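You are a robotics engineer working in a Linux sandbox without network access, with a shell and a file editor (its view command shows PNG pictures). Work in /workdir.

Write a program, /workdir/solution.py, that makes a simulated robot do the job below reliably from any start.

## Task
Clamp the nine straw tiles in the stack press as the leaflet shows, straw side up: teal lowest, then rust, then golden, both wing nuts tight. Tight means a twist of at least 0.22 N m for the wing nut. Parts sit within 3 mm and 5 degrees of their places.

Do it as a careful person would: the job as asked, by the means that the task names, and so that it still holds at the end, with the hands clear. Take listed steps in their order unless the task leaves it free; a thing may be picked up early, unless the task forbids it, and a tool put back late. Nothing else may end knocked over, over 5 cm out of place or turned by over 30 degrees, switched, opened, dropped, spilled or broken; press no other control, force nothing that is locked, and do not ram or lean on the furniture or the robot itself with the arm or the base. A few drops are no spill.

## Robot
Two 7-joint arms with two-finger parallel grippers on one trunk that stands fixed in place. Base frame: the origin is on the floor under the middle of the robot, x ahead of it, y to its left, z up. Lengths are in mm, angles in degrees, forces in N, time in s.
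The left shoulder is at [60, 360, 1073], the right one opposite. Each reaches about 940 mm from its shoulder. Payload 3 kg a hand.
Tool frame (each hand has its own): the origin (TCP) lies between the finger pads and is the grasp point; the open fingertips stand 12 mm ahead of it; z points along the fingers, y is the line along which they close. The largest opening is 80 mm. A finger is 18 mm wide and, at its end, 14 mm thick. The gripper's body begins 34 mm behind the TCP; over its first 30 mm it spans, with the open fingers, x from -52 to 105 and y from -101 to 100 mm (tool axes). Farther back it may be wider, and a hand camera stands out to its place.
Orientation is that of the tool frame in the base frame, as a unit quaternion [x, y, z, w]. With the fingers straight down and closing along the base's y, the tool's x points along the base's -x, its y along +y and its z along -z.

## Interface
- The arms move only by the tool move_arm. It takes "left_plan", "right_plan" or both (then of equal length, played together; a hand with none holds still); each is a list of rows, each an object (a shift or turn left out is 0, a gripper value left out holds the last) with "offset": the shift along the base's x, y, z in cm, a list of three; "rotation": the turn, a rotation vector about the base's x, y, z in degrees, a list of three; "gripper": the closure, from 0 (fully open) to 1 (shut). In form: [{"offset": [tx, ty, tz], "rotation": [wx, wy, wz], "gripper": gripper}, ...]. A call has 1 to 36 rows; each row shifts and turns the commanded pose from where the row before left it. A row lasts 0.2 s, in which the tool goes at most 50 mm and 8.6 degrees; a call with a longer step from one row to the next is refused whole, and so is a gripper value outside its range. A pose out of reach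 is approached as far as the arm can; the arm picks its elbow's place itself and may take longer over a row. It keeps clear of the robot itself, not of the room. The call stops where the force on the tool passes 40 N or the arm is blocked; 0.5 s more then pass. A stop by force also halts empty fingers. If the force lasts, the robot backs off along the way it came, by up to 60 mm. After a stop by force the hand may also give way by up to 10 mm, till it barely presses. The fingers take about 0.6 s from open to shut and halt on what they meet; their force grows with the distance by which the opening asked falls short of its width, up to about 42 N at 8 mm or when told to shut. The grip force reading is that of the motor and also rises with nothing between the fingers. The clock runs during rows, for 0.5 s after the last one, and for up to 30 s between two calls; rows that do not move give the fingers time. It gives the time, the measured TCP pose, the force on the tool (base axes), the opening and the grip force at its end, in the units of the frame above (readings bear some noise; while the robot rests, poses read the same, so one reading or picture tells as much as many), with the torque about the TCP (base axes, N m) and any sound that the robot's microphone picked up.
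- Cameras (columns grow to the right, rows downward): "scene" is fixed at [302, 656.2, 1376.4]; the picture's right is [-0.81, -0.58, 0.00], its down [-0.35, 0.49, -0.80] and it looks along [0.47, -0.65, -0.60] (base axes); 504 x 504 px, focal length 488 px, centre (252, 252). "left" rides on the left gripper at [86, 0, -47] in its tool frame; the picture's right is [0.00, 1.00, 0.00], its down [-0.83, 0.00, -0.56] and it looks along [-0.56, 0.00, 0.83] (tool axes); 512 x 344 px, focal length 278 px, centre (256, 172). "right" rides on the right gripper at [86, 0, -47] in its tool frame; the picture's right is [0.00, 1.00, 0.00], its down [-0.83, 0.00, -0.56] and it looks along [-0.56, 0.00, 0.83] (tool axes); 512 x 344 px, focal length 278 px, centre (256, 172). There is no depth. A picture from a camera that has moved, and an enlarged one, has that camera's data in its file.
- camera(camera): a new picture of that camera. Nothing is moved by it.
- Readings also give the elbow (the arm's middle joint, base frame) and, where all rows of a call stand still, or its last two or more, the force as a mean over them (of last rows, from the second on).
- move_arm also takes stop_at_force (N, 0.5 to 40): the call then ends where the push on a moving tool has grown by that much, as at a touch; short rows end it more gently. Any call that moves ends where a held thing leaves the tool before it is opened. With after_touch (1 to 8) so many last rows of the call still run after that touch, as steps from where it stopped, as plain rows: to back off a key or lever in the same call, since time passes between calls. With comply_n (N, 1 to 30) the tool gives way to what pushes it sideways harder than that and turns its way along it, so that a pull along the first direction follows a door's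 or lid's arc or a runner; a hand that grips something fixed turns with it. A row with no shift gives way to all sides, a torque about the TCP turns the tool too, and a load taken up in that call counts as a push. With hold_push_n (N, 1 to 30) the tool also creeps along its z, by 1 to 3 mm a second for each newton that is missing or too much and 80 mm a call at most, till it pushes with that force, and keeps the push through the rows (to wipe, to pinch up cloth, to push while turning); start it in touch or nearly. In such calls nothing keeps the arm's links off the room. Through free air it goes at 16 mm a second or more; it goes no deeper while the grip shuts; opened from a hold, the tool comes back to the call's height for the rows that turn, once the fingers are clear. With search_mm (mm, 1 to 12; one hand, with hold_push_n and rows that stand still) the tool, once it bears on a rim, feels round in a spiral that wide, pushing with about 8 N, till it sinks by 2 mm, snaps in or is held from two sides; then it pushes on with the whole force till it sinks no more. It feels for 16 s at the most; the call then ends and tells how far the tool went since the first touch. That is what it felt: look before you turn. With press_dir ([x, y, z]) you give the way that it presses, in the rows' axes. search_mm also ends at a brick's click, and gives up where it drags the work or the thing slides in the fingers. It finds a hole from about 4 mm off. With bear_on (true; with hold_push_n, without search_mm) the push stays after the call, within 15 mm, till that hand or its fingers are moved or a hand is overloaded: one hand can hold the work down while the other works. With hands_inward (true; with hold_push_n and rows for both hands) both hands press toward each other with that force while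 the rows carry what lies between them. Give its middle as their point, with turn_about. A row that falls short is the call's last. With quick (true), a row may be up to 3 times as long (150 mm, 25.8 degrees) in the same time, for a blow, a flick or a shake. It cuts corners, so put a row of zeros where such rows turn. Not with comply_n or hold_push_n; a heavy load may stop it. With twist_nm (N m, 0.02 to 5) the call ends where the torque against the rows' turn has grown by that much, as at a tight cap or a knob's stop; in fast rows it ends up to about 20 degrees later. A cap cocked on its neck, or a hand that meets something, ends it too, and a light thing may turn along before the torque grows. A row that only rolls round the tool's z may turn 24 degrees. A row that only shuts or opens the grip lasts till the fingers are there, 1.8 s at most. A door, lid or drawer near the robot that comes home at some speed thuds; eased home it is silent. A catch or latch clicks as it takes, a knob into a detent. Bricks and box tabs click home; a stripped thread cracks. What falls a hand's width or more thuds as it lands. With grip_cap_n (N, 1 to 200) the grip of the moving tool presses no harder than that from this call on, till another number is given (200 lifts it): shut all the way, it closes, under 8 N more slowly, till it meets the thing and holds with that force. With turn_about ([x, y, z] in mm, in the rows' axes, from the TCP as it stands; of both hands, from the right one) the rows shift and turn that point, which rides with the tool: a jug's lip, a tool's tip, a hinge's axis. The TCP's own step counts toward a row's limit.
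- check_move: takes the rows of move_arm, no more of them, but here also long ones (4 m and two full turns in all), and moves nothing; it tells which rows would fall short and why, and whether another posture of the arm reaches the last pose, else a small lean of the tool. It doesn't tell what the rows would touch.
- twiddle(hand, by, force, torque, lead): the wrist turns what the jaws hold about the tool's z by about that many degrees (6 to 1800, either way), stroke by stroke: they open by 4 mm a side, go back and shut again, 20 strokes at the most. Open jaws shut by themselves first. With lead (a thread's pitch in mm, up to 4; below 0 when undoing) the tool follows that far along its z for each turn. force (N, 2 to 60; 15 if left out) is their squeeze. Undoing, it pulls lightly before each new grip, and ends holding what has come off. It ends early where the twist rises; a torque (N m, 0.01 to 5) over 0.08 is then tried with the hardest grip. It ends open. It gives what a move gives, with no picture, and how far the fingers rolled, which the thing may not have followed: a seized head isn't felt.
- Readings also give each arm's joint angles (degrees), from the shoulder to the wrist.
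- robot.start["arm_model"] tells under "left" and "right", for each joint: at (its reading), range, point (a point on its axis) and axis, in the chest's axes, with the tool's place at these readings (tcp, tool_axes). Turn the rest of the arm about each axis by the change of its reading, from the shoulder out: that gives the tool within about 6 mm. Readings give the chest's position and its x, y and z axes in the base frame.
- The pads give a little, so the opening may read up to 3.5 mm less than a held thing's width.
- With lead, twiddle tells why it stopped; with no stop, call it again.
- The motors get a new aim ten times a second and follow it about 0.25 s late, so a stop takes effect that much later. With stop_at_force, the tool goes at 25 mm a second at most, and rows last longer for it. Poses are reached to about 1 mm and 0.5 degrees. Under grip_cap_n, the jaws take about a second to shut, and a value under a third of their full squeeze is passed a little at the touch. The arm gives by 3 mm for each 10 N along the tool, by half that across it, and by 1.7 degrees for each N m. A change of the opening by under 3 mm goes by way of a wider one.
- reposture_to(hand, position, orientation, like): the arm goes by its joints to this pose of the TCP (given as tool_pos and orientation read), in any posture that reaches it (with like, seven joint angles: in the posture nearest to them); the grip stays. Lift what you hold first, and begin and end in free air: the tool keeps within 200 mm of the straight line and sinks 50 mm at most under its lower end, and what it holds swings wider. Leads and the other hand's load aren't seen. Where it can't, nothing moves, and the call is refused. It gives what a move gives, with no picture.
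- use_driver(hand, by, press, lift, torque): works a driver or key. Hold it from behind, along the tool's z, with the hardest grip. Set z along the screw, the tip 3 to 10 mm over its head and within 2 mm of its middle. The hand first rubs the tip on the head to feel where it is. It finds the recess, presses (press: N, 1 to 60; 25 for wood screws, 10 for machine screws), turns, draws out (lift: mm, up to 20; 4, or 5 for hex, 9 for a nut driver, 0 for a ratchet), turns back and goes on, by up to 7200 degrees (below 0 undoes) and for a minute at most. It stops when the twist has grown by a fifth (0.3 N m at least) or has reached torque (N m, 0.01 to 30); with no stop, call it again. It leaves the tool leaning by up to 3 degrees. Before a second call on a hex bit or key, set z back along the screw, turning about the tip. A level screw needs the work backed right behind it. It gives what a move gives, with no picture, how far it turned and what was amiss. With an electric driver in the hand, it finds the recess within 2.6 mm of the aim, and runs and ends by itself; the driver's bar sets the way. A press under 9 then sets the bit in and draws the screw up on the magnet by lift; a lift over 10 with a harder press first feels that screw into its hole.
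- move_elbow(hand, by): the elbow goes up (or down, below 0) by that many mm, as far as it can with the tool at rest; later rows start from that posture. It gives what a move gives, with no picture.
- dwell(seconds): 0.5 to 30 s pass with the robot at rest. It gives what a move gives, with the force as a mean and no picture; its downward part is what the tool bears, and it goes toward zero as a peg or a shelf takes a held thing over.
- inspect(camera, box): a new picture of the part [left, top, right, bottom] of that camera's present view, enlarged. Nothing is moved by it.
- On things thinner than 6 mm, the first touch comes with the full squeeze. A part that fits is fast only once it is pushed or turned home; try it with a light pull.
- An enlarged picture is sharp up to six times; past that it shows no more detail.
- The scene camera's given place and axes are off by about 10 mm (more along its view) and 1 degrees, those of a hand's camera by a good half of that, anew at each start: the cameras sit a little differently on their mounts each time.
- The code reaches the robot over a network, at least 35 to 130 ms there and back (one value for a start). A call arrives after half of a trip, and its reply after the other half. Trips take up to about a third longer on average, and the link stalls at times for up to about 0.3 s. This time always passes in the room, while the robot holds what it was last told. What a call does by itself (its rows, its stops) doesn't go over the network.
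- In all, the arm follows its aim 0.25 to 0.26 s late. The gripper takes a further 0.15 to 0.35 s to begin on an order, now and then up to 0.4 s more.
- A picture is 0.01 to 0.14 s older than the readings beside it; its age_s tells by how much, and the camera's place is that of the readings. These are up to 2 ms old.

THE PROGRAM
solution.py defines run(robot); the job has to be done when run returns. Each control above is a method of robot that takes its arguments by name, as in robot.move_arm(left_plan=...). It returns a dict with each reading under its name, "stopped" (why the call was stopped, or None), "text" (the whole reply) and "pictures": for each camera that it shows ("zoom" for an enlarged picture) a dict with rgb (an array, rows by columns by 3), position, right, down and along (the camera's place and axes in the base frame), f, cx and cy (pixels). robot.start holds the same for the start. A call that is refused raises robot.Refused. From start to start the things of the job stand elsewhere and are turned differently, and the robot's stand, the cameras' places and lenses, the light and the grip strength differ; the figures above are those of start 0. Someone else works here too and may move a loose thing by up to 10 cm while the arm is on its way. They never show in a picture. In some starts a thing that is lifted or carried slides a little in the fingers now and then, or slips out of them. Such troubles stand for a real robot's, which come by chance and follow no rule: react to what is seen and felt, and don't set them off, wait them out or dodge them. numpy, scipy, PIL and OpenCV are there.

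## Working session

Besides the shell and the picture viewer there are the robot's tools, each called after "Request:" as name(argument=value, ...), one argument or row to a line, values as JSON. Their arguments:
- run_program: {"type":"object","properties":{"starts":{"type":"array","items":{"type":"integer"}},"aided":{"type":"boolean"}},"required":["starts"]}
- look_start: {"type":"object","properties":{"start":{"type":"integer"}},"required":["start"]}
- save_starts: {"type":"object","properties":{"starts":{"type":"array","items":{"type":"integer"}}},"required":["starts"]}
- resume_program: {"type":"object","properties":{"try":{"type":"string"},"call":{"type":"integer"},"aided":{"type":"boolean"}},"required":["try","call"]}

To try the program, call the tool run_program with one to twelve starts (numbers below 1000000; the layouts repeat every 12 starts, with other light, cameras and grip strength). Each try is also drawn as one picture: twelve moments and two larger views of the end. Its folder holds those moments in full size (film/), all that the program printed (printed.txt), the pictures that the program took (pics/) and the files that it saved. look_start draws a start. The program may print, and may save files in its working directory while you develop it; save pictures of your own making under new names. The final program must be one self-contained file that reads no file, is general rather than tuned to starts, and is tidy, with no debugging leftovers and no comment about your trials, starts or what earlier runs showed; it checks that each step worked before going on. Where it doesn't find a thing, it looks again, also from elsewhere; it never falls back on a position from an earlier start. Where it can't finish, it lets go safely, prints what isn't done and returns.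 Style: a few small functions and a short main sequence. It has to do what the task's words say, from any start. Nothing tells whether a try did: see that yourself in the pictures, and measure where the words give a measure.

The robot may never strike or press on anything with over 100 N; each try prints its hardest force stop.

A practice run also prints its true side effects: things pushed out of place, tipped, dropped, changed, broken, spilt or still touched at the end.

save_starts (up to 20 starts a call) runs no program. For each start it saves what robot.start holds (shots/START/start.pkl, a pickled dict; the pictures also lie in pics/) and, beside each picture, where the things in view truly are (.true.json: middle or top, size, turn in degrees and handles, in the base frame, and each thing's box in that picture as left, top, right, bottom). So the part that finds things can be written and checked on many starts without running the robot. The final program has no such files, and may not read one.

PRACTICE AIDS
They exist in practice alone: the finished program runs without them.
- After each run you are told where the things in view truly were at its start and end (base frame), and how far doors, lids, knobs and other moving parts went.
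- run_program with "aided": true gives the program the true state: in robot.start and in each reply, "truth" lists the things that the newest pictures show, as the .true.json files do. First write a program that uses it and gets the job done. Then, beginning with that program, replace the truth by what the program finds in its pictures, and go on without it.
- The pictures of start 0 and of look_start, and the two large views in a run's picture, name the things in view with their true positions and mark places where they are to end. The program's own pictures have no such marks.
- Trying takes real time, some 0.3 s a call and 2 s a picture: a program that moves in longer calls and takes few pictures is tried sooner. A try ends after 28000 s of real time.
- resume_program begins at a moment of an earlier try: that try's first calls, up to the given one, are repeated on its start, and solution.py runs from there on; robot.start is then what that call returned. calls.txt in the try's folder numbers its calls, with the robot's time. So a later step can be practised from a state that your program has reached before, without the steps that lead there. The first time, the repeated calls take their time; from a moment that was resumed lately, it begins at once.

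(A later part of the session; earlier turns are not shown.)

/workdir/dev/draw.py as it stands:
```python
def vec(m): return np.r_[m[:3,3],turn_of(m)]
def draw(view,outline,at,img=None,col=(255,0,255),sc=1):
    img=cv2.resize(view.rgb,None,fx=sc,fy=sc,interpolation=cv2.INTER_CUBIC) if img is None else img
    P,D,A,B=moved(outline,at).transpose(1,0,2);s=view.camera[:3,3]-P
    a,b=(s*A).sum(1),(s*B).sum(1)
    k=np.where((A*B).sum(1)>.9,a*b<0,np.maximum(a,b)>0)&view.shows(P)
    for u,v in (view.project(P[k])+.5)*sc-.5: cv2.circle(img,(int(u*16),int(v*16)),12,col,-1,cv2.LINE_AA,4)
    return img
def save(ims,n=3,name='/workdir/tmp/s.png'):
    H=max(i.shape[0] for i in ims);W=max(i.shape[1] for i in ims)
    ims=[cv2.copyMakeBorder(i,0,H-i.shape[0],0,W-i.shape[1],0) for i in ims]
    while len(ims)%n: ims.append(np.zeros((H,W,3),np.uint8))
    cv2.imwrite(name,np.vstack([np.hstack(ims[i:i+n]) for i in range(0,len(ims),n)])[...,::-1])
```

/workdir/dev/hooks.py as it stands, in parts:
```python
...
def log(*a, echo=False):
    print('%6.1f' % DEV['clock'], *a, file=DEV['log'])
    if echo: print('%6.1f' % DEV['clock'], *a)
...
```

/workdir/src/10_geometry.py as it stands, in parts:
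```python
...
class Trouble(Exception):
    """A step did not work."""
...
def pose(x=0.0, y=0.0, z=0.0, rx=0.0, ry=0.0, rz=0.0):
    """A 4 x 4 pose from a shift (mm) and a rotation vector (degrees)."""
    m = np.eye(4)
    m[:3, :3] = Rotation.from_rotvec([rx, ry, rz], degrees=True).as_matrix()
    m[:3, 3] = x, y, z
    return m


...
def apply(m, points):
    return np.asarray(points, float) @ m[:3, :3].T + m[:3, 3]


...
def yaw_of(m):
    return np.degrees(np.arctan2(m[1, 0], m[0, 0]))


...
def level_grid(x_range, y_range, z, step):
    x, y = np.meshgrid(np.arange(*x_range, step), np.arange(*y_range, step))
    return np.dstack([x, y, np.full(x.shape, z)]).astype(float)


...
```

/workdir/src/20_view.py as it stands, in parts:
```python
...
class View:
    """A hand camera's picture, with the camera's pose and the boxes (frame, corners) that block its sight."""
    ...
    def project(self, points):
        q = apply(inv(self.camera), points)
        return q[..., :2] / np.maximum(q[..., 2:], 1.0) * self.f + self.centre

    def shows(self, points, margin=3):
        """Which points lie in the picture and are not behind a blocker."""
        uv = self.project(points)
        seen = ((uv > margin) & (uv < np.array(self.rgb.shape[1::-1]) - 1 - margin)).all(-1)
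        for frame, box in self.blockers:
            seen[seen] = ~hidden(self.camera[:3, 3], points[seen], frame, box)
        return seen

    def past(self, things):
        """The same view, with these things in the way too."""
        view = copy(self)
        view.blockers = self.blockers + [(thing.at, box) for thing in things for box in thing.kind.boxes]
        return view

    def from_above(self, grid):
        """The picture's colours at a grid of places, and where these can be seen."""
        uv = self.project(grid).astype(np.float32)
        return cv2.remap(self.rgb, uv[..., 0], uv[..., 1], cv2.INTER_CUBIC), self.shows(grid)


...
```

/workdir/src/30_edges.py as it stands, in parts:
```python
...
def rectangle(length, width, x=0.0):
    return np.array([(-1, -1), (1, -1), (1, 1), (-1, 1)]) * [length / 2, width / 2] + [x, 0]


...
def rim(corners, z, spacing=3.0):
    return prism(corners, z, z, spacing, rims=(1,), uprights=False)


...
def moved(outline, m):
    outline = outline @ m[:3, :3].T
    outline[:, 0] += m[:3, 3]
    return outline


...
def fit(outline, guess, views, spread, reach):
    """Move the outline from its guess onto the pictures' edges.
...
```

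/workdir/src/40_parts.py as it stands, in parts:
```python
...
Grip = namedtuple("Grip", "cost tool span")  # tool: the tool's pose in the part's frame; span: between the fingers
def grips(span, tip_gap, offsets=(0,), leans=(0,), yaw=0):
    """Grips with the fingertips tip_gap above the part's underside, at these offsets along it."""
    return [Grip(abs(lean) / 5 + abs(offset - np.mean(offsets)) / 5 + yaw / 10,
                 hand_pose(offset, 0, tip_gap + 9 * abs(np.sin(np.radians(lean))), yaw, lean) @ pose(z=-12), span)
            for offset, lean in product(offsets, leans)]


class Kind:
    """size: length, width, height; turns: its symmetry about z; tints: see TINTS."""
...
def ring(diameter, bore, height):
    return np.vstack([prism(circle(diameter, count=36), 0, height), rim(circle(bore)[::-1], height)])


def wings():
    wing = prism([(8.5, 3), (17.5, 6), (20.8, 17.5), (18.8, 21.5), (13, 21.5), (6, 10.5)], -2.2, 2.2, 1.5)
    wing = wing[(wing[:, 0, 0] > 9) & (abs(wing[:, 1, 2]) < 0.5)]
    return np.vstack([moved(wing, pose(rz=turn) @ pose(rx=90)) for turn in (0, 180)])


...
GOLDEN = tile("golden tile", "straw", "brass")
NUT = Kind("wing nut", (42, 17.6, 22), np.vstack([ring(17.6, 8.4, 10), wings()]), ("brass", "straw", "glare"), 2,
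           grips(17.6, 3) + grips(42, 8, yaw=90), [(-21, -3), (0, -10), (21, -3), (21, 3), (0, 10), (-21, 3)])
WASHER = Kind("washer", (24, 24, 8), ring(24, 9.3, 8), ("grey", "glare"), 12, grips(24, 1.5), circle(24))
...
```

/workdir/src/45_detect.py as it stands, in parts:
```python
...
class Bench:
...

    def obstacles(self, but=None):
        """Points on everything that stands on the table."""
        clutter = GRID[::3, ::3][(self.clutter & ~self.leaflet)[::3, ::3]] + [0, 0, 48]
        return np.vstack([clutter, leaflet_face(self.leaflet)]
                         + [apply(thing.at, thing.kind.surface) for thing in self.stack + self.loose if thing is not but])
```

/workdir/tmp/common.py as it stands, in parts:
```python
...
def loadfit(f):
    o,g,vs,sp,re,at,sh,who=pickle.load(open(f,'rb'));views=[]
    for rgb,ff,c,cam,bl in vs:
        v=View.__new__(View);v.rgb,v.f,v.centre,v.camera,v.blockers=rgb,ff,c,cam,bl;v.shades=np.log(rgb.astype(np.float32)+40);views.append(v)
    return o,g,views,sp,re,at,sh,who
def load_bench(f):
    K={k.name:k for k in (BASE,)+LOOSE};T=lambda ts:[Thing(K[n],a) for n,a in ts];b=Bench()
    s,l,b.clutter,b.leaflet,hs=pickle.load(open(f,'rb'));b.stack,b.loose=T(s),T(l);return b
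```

View /workdir/tmp/s.png

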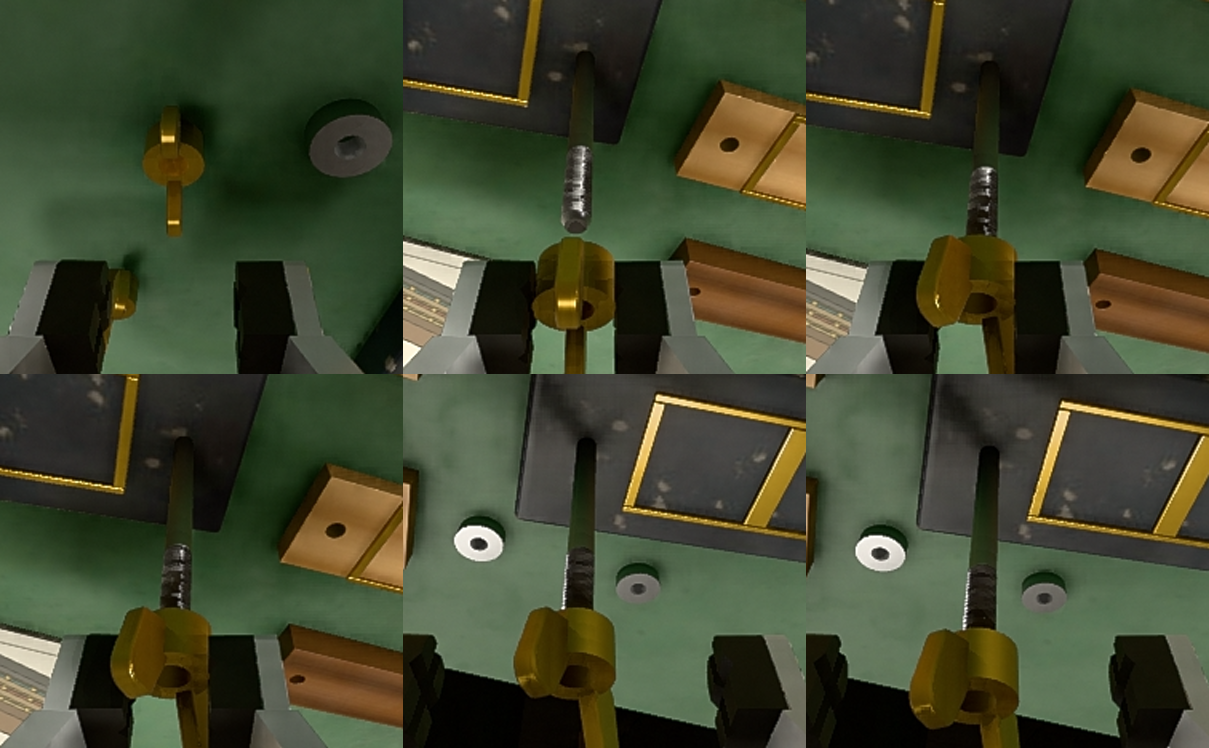

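```bash
cd /workdir && sed -n '9,26p' runs/015_start6/dev.txt | cut -c1-125 | sed 's/  */ /g'; python3 - <<'E'
exec(open('/workdir/tmp/common.py').read())
for i in range(12):
    b=load_bench(f'/workdir/runs/011_start{i}/state_22_60.pkl');hs=pickle.load(open(f'/workdir/runs/011_start{i}/state_22_60.pkl','rb'))[4]
    import re
    z=[(l.split()[2],re.findall(r'at \[([^\]]*)',l)[0].split()[:3],re.findall(r'at \[([^\]]*)',l)[0].split()[5]) for l in open(f'/workdir/runs/011_start{i}/dev.txt') if 'calibrate' in l and 'fit' in l]
    print(i,[(*a,y) for _,a,y in z],vec(hs[0][0]).round(1),vec(hs[1][0]).round(1))
E
```

```text
 17.2 l take.move 6 [620.6 -1.1 801.7 -70.3 -0. 0.2] w 17.0 F [-0. 0.2 -0.4] M [-0.01, -0.01, -0.01] q [ 18 43 15 
 22.2 l nut_test.go 21 [750. 81. 889.6 22.8 0.6 0.1] w 17.0 F [-0. 0.2 -0.7] M [0.01, -0.03, -0.02] q [22 46 0 7
 23.4 l nut_test.go 3 [748.7 81.8 876.5 23.4 -0.1 -0.2] w 17.0 F [-0.2 0.2 -0.6] M [-0.04, -0.01, -0.02] q [22 47 0 7
 23.4 fit 2 check_load. change [-2.94, 0.46, 1.21, -0.08, 1.32, -0.16] share 0.77 at [746.3 81.3 862.5 -0.1 1.4 23.3]
 23.4 slide 1.7 [-2.9 0.5 1.2 -0.1 1.3 -0.2]
 24.8 l nut_test.settle 3 [749.1 81.9 867. 23.4 -0.2 -0.3] w 15.8 F [-1.3 -1.5 0.1] M [0.02, -0.01, 0.0] q [22 48 0 
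 26.0 l nut_test.settle 3 [749.1 81.9 867.4 23.4 -0.4 -0.1] w 15.8 F [-2.2 -1.6 -0.4] M [0.0, 0.04, 0.01] q [22 48 0 7
 27.1 l nut_test.settle 3 [749.2 81.7 866.9 22.8 -0. -0. ] w 15.8 F [-6.2 -0.9 -0.8] M [-0.02, 0.07, 0.0] q [22 48 0 
 28.3 l nut_test.settle 3 [749.2 81.7 867. 22.8 -0. -0. ] w 15.8 F [-6.5 -0.9 -0.7] M [0.0, 0.06, -0.03] q [22 48 0 
 28.3 over [749.2 81.7 22.8] level 111.5 w 15.8 [-6.5 -0.9 -0.7] [0.0, 0.06, -0.03] 
 32.3 l nut_test. 3 {'hold_push_n': 4, 'press_dir': [0, 0, -1], 'search_mm': 3} [749.4 81.8 865.9 22.8 0.2 0.2] w 15.8
 32.3 search [749.4 81.8 22.8] level 110.4 w 15.8 [-2.7 -1.1 3.5] [0.0, -0.01, 0.02] it sank and bears again, or is held 
 34.5 l nut_test. 8 {'hold_push_n': 4} [750. 83.4 865.1 -67.2 -0. -0. ] w 15.8 F [-0.2 2.8 3.1] M [0.02, 0.03, 0.06] 
 34.5 turn [750. 83.4 -67.2] level 109.6 w 15.8 [-0.2 2.8 3.1] [0.02, 0.03, 0.06] 
 36.6 l nut_test. 8 {'hold_push_n': 4} [ 751.4 83. 865. -157. -0.1 -0. ] w 15.8 F [ 3.8 -0.3 3.2] M [-0.1, -0.05,
 36.6 turn [ 751.4 83. -157. ] level 109.5 w 15.8 [ 3.8 -0.3 3.2] [-0.1, -0.05, 0.0] 
 39.0 l set_width. 4 [ 751.5 83.1 865. -157. 0. -0.1] w 60.3 F [ 0. -0.2 -0.1] M [0.0, 0.01, 0.0] q [ 1 53 
 41.6 l nut_test. 10 [749.7 81.9 862.1 22.6 0.3 0.4] w 60.3 F [-0.1 0. -0.5] M [0.01, 0.01, 0.0] q [23 48 -1 76 1 
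0 [('775.7', '-6.8', '738.3', '87.6'), ('776.3', '-6.7', '740.4', '87.5')] [7.6 5.8 8.  0.4 0.2 0.3] [ 0.5 -1.3  4.1  0.9 -0.1 -0.1]
1 [('772.9', '-2.6', '738.1', '97.2'), ('772.7', '-2.3', '740.2', '97.3')] [  0.7  -6.  -20.9  -0.1   0.5   0.8] [ 2.5 -1.5 -1.6  0.7 -0.3 -0.2]
2 [('770.3', '-12.4', '739.5', '82.1'), ('770.1', '-12.4', '740.2', '81.9')] [-0.5  1.9  2.9  0.4 -0.3 -0. ] [-0.9 -4.4 -8.8  0.2  0.   0.3]
3 [('776.6', '-39.3', '738.4', '79.8'), ('777.1', '-39.4', '740.7', '79.8')] [ 7.6 -1.9 -6.1  0.1  0.3  0.3] [-1.5 -0.8 -2.3 -0.4  0.1 -0.9]
4 [('794.4', '-28.5', '737.7', '106.9'), ('793.5', '-28.3', '741.1', '106.8')] [-0.5 -2.1 -6.4 -0.5  0.2  0.4] [ 3.3  4.   5.5 -0.2 -0.1  0.2]
5 [('781.1', '-14.8', '738.3', '81.9'), ('781.', '-14.4', '740.2', '81.8')] [ 4.2  5.2 -0.6 -0.  -0.7 -0.2] [  0.1  -1.8 -14.9   0.3  -0.4  -0.3]
6 [('771.9', '-26.', '738.9', '101.7'), ('772.4', '-25.7', '740.2', '101.7')] [ 5.4 -2.4 -1.9 -0.1  0.6 -0.3] [ 3.7 -6.3 -9.2 -0.4  0.1  0.2]
7 [('753.6', '-15.7', '738.3', '85.2'), ('754.1', '-15.5', '740.5', '85.3')] [-3.  -2.5  3.8  0.9 -0.4  0.3] [ 3.7 -1.5  5.2  0.2 -0.4  0.5]
8 [('776.1', '-36.9', '739.1', '79.'), ('776.1', '-37.', '740.4', '79.1')] [ 1.9  2.8 -6.8  0.4 -0.7 -0.2] [-6.3  1.9  3.5 -0.2 -0.1 -0.1]
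9 [('776.8', '-16.8', '738.8', '82.7'), ('776.5', '-17.', '740.4', '82.6')] [  2.   -3.9 -12.9   0.    0.4  -0.8] [-1.2  5.   6.   0.5 -0.  -0. ]
10 [('770.3', '14.5', '738.5', '93.'), ('769.9', '14.7', '741.', '93.1')] [ 2.6 -1.   8.5 -0.1 -0.5 -0.1] [ 0.4  2.9 -3.2 -0.6 -0.1 -0.1]
11 [('769.4', '4.8', '738.9', '98.4'), ('768.8', '4.4', '740.2', '98.4')] [-2.9  5.8  0.   0.3 -0.   0.6] [ 0.3 -5.7 -6.9  0.1 -0.  -0.5]
```

```bash
cd /workdir
cat > tmp/v1.py <<'E'
exec(open('/workdir/tmp/common.py').read())
import re,os
def chroma_view(v,at):
    w=copy(v);c=np.log(v.rgb.astype(np.float32)+12);c=c-c.mean(-1,keepdims=True)
    uv=np.int32(v.project(apply(at,level_grid((-16,17),(-16,17),10,4).reshape(-1,3))))
    own=np.median(c[uv[:,1].clip(0,343),uv[:,0].clip(0,511)],0)
    w.shades=np.repeat(np.minimum(norm(c-own,axis=-1),CAP)[...,None],3,-1).astype(np.float32)*1.5
    return w
CAP=float(sys.argv[1]) if len(sys.argv)>1 else .4
rng=np.random.default_rng(0);R={}
for s in range(12):
    L=open(f'runs/011_start{s}/dev.txt').read().split('\n')
    for i,l in enumerate(L):
        if ' placed ' in l and 'tile' in l:
            n=int(L[i-1].split()[2]);o,g,vs,sp,re_,at,sh,who=loadfit(f'runs/011_start{s}/fit{n:03d}.pkl')
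            name=l.split()[2];v=vs[0];out=[]
            top=rim(rectangle(48,48),10,2)
            for vv in (v,chroma_view(v,g)):
                rs=[]
                for d in [(0,0),(3,0),(-3,0),(0,3),(0,-3)]:
                    a,sh=fit(top,g@pose(*d),[vv],(3,3,.2,.5,.5,4),5);rs.append(vec(inv(g)@a)[[0,1,5]])
                rs=np.array(rs);out.append((rs[0],np.ptp(rs[:,:2],axis=0).max(),sh))
            R.setdefault(name,[]).append([norm(out[0][0][:2]),out[0][1],norm(out[1][0][:2]),out[1][1],out[1][2]])
            if norm(out[1][0][:2])>1.6 or out[1][1]>1.2: print(s,n,name,out[0][0],round(out[0][1],1),'|',out[1][0],round(out[1][1],1),round(out[1][2],2))
for k,v in R.items(): v=np.array(v);print(k,len(v),v.mean(0),v.max(0),v[:,4].min())
E
python3 tmp/v1.py .4
```

```text
0 6 teal [-0.49 -0.48  0.6 ] 0.1 | [-2.11  0.3   0.02] 1.2 0.74
0 10 teal [-0.67  0.16 -0.06] 0.0 | [-1.42  1.34  0.16] 2.0 0.7
0 22 rust [-2.22  0.46  0.79] 3.9 | [-1.93  0.53  0.1 ] 0.1 0.96
0 30 rust [ 0.17  0.89 -0.23] 0.1 | [ 0.63 -1.8   0.67] 8.7 0.36
1 6 teal [ 0.04 -0.16  0.14] 0.0 | [ 0.51 -0.24 -0.08] 4.6 0.77
1 10 teal [ 0.15 -0.27 -0.87] 0.4 | [-0.32  0.98  0.  ] 6.8 0.3
1 24 rust [2.73 0.7  2.75] 9.5 | [ 3.57 -4.61  0.7 ] 4.9 0.75
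1 28 rust [-1.7  -1.11  0.36] 3.6 | [-1.62  0.54  0.51] 0.0 0.94
2 6 teal [-1.06 -0.87  0.96] 0.1 | [-1.74  0.47 -0.26] 1.7 0.69
2 10 teal [-0.58  0.25 -0.09] 0.0 | [-1.11 -0.61 -0.  ] 1.9 0.74
2 27 rust [-0.09  0.89  0.22] 3.2 | [1.61 0.15 0.51] 1.9 0.76
3 6 teal [-1.6  -1.16  0.47] 0.1 | [-2.03  0.68  0.02] 2.1 0.68
3 10 teal [-0.55 -0.18 -0.4 ] 0.0 | [-1.17 -1.18 -0.34] 2.1 0.69
4 6 teal [-1.47 -0.5  -0.06] 0.1 | [-0.62  0.47  0.49] 1.3 0.68
4 10 teal [ 0.43 -0.64 -0.12] 0.0 | [-0.3   0.13 -0.1 ] 1.5 0.72
4 14 teal [-0.37  0.46  0.35] 2.5 | [-0.96 -0.05 -0.2 ] 3.9 0.98
5 6 teal [-1.06  0.88 -0.73] 0.1 | [-2.6   1.32 -0.52] 1.4 0.73
5 10 teal [0.18 0.15 0.08] 0.0 | [-0.66  1.21  0.22] 2.1 0.64
6 6 teal [-1.02 -0.45  0.73] 0.1 | [-2.72  0.54  0.06] 1.6 0.69
6 14 teal [ 0.2   0.22 -0.41] 0.1 | [-0.54  0.92 -0.36] 1.6 0.75
6 27 rust [-0.06 -2.84  0.27] 4.5 | [-0.07 -1.88 -0.95] 1.2 0.74
7 6 teal [-0.61 -0.26  0.58] 0.0 | [-1.95  0.47  0.57] 0.1 0.74
7 10 teal [ 0.71 -0.11  0.05] 0.0 | [0.4  0.76 0.2 ] 1.7 0.5
7 14 teal [-0.73 -0.26  0.36] 0.0 | [-1.43  0.54 -0.18] 1.7 0.7
8 6 teal [-0.36 -0.41  0.99] 0.1 | [-1.48  0.64  0.63] 1.9 0.65
8 10 teal [-0.49 -0.64 -0.04] 0.0 | [-1.34 -1.45  0.17] 2.1 0.7
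8 24 rust [-2.   -2.29 -0.07] 2.0 | [-2.85 -1.01 -1.67] 0.2 0.83
8 28 rust [-1.34  1.23  0.22] 3.4 | [ 0.41 -1.26 -0.46] 1.8 0.8
8 42 golden [-1.51  0.63 -0.03] 0.1 | [-1.5   0.64 -0.07] 0.0 0.84
9 6 teal [-0.52 -0.93  0.54] 0.1 | [-1.02  0.38  0.16] 1.7 0.6
9 10 teal [-0.57 -0.    0.18] 0.0 | [-0.93  0.8   0.36] 1.6 0.69
9 16 teal [-1.19 -0.56 -0.07] 4.1 | [-1.64 -2.92 -0.11] 8.2 0.63
11 6 teal [-0.58 -0.64  0.66] 0.1 | [-2.19  0.27 -0.24] 1.4 0.73
11 34 rust [-0.55 -1.39 -0.05] 4.1 | [-0.77  0.61  0.36] 3.6 0.95
teal 33 [0.76 0.33 1.44 1.79 0.73] [1.98 4.11 3.35 8.23 1.  ] 0.3020833333333333
rust 16 [1.78 2.99 1.73 1.43 0.81] [3.04 9.47 5.83 8.68 0.97] 0.36
golden 5 [0.84 0.04 0.9  0.05 0.93] [1.64 0.08 1.63 0.09 0.99] 0.84375
```

```bash
cd /workdir && cat > tmp/w1.py <<'E'
exec(open('/workdir/tmp/common.py').read())
G=level_grid((450,1250),(-800,-300),740,2);ims=[]
for s in range(12):
    hs=pickle.load(open(f'runs/011_start{s}/state_22_60.pkl','rb'))[4]
    f=sorted(glob.glob(f'runs/011_start{s}/pics/*_right.png'))[7];c=json.load(open(f[:-3]+'json'));c=c.get('camera',c)
    c['rgb']=cv2.imread(f)[...,::-1].copy();v=View(c,hs[1][0],[]);col,seen=v.from_above(G)
    t=np.log(col+8.);green=(t[...,1]-t[...,0]>.12)&(t[...,1]-t[...,2]>.05)&seen
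    ys=[G[green[:,j].argmax(),j,1] for j in range(200,300,10)];xs=[G[i,green[i].argmax(),0] for i in range(170,240,10)]
    print(s,np.median(ys),np.median(xs),end=' | ');col[~seen]=0;ims.append(col)
save(ims[:6],3)
E
python3 tmp/w1.py
```

```text
0 -772.0 542.0 | 1 -642.0 542.0 | 2 -644.0 542.0 | 3 -642.0 542.0 | 4 -672.0 544.0 | 5 -644.0 542.0 | 6 -643.0 542.0 | 7 -642.0 542.0 | 8 -687.0 542.0 | 9 -701.0 542.0 | 10 -753.0 542.0 | 11 -767.0 544.0 | 
```

View /workdir/tmp/s.png

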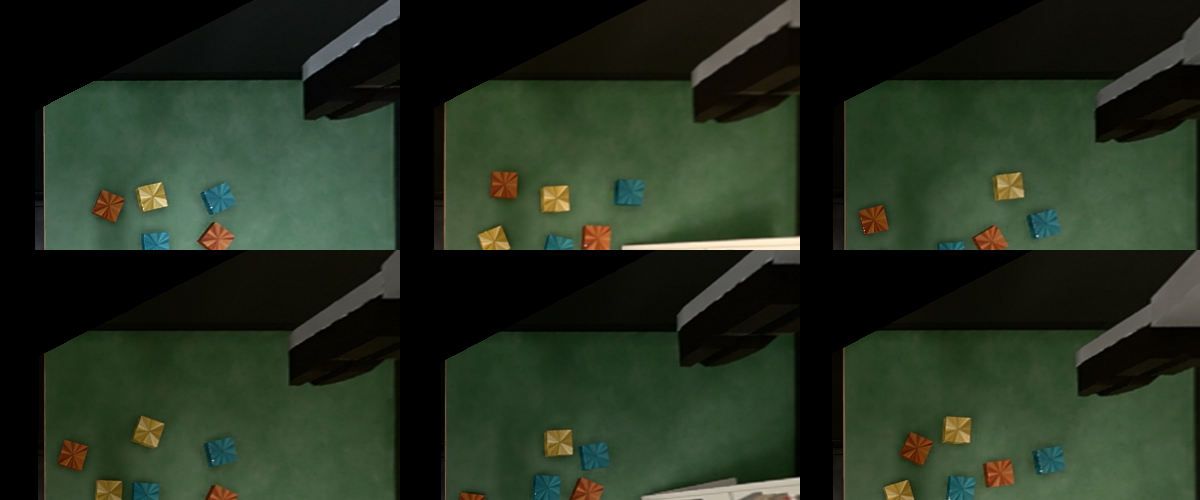

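```bash
cd /workdir && python3 - <<'E'
p='src/40_parts.py';s=open(p).read()
s=s.replace('''Grip(abs(lean) / 5 + abs(offset - np.mean(offsets)) / 5 + yaw / 10,''','''Grip(abs(lean) / 5 + abs(offset - np.mean(offsets)) / 5,''')
s=s.replace('''NUT = Kind("wing nut", (42, 17.6, 22), np.vstack([ring(17.6, 8.4, 10), wings()]), ("brass", "straw", "glare"), 2,
           grips(17.6, 3) + grips(42, 8, yaw=90), [(-21, -3), (0, -10), (21, -3), (21, 3), (0, 10), (-21, 3)])''','''HUB_GRIPS = grips(17, 3, yaw=22.5) + grips(17, 3, yaw=-22.5)
NUT = Kind("wing nut", (42, 17.6, 22), np.vstack([ring(17.6, 8.4, 10), wings()]), ("brass", "straw", "glare"), 2,
           HUB_GRIPS + grips(42, 8, yaw=90), [(-21, -3), (0, -10), (21, -3), (21, 3), (0, 10), (-21, 3)])''')
open(p,'w').write(s)

p='src/45_detect.py';s=open(p).read()
s=s.replace('''    def obstacles(self, but=None):''','''    def past_others(self, view, thing):
        return view.past([other for other in self.stack + self.loose if other is not thing])

    def measure_stack(self, view):
        """Move the stack, as one piece, to where the view shows it."""
        base, edges = self.stack[0], []
        for thing in self.stack:
            outline = moved(thing.kind.outline, thing.at)
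            edges.append(outline[self.past_others(view, thing).shows(outline[:, 0])])
        at, share = fit(moved(np.vstack(edges), inv(base.at)), base.at, [view], (3, 3, 1, 0.02, 0.02, 0.5), 5)
        if share < 0.4:
            raise Trouble("the press is not where it was")
        change = pose(*at[:3, 3], rz=yaw_of(at)) @ inv(base.at)
        for thing in self.stack:
            thing.at = change @ thing.at

    def obstacles(self, but=None):''')
open(p,'w').write(s)
E
cat > tmp/v2.py <<'E'
exec(open('/workdir/tmp/common.py').read())
fit0=fit
def fit(*a):
    global SH
    r=fit0(*a);SH=r[1];return r
for s in (0,1,6,8):
    st=None;out=[]
    for l in open(f'runs/011_start{s}/dev.txt'):
        w=l.split()
        if w[1]=='STEP': st=f'runs/011_start{s}/state_{w[2]}_{w[3]}.pkl';z=w[2]
        if w[1] in 'lr': h=w[1]
        if w[1]=='fit' and w[3].startswith('measure'):
            o,g,vs,sp,re_,at,sh,who=loadfit(f'runs/011_start{s}/fit{int(w[2]):03d}.pkl')
            b=load_bench(st);b0=load_bench(f'runs/011_start{s}/state_22_60.pkl').stack[0].at
            base=b.stack[0].at
            for t in b.stack:   # nominal places
                r=inv(base)@t.at;lev=min((0,22,32,44,54,66,76,94),key=lambda z:abs(z-r[2,3]))
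                t.at=b0@pose(round(r[0,3]/10)*10,0,lev,rz=round(yaw_of(r)/90)*90)
            v=vs[0];v.camera=pose(z=1.5 if h=='l' else -.2)@v.camera;v.blockers=[(pose(z=1.5 if h=='l' else -.2)@f,bx) for f,bx in v.blockers[:5]]
            b.loose=[];b.measure_stack(v)
            d=vec(inv(b0)@b.stack[0].at)[[0,1,2,5]];old=vec(inv(b0)@at);out.append(f'{h}{z}:'+','.join('%.1f'%x for x in d)+' %.2f'%SH+' (%.1f,%.1f)'%(old[0],old[1]))
    print(s,' | '.join(out))
E
python3 tmp/v2.py
```

```text
0 r22:0.4,0.4,-0.1,0.0 0.94 (0.3,0.4) | r22:0.3,0.5,-0.3,0.1 0.94 (0.3,0.5) | r22:0.4,-0.0,-0.0,0.1 0.95 (0.4,0.0) | r32:0.7,-0.1,-0.4,-0.0 0.97 (0.8,-0.1) | r44:1.1,0.7,-0.1,0.1 0.96 (0.9,0.7) | r44:-0.1,0.8,-0.6,-0.1 0.92 (-0.3,1.1) | r44:-0.3,0.2,-0.3,-0.2 0.92 (-0.5,0.8) | l54:-0.1,0.8,-0.3,0.1 0.91 (-0.1,0.7)
1 l22:-0.2,0.0,-1.2,-0.3 0.97 (-0.2,0.1) | r22:-0.2,-0.6,0.1,0.0 0.97 (-0.2,-0.6) | r22:0.5,0.0,-0.5,0.1 0.94 (0.8,0.1) | l32:0.2,-0.2,-0.1,-0.3 0.96 (0.1,-0.2) | r44:-0.5,0.1,0.0,-0.4 0.89 (-0.2,0.1) | r44:-0.6,-0.2,0.2,-0.4 0.83 (-0.5,-0.1)
6 r22:0.8,0.4,-0.3,0.1 0.96 (0.8,0.4) | r22:-0.5,-0.3,-1.1,-0.1 0.94 (-0.5,-0.3) | r22:-0.3,-0.2,-0.5,-0.0 0.97 (-1.0,-0.3) | l32:-0.2,0.3,0.2,-0.0 0.96 (-0.2,0.3) | r44:-0.3,-1.3,-0.1,-0.2 0.89 (-0.3,-1.3) | r44:0.4,0.3,-0.6,0.0 0.82 (1.2,0.2) | r44:0.7,-0.5,-0.2,0.0 0.76 (0.8,-0.8) | l54:0.8,-0.6,0.1,-0.0 0.88 (-1.4,0.3) | r66:-1.4,-0.3,-0.7,-0.3 0.99 (-1.5,-0.4) | r66:-1.4,-0.2,-1.1,-0.1 0.94 (-1.2,-0.2) | r66:-0.6,0.0,-0.6,-0.0 0.88 (-1.0,0.0) | l76:0.1,0.7,0.5,-0.1 0.87 (-3.6,0.4) | l76:-0.2,0.7,0.1,-0.1 0.88 (-0.6,0.4) | l94:-0.6,0.3,0.0,-0.0 0.86 (-0.9,0.3) | l94:-0.5,0.2,-0.2,0.1 0.84 (-0.9,0.7) | l94:-0.3,-0.0,0.1,0.1 0.89 (-0.5,-0.2) | r94:0.5,-0.4,-0.7,0.0 0.73 (1.5,-0.5)
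8 r22:-0.1,0.2,-0.0,-0.0 0.93 (-0.1,0.1) | r22:-0.0,0.0,0.1,0.1 0.92 (-0.0,0.0) | r22:-0.0,0.4,-0.0,0.1 0.95 (-0.0,0.4) | r32:-0.2,-0.1,-0.0,0.1 0.98 (-0.4,-0.1) | r44:0.5,0.3,-0.3,-0.1 0.84 (-0.7,0.6) | r44:-1.0,0.3,0.0,-0.1 0.83 (-1.4,0.3) | r44:-1.4,0.3,0.2,0.0 0.96 (-1.6,-0.0) | l54:-1.1,-0.5,-0.2,-0.2 0.85 (-1.0,0.3) | r66:0.0,-0.4,0.6,-0.1 0.96 (-0.1,-0.5) | r66:0.8,-0.6,0.6,-0.3 0.80 (0.6,-0.9)
```

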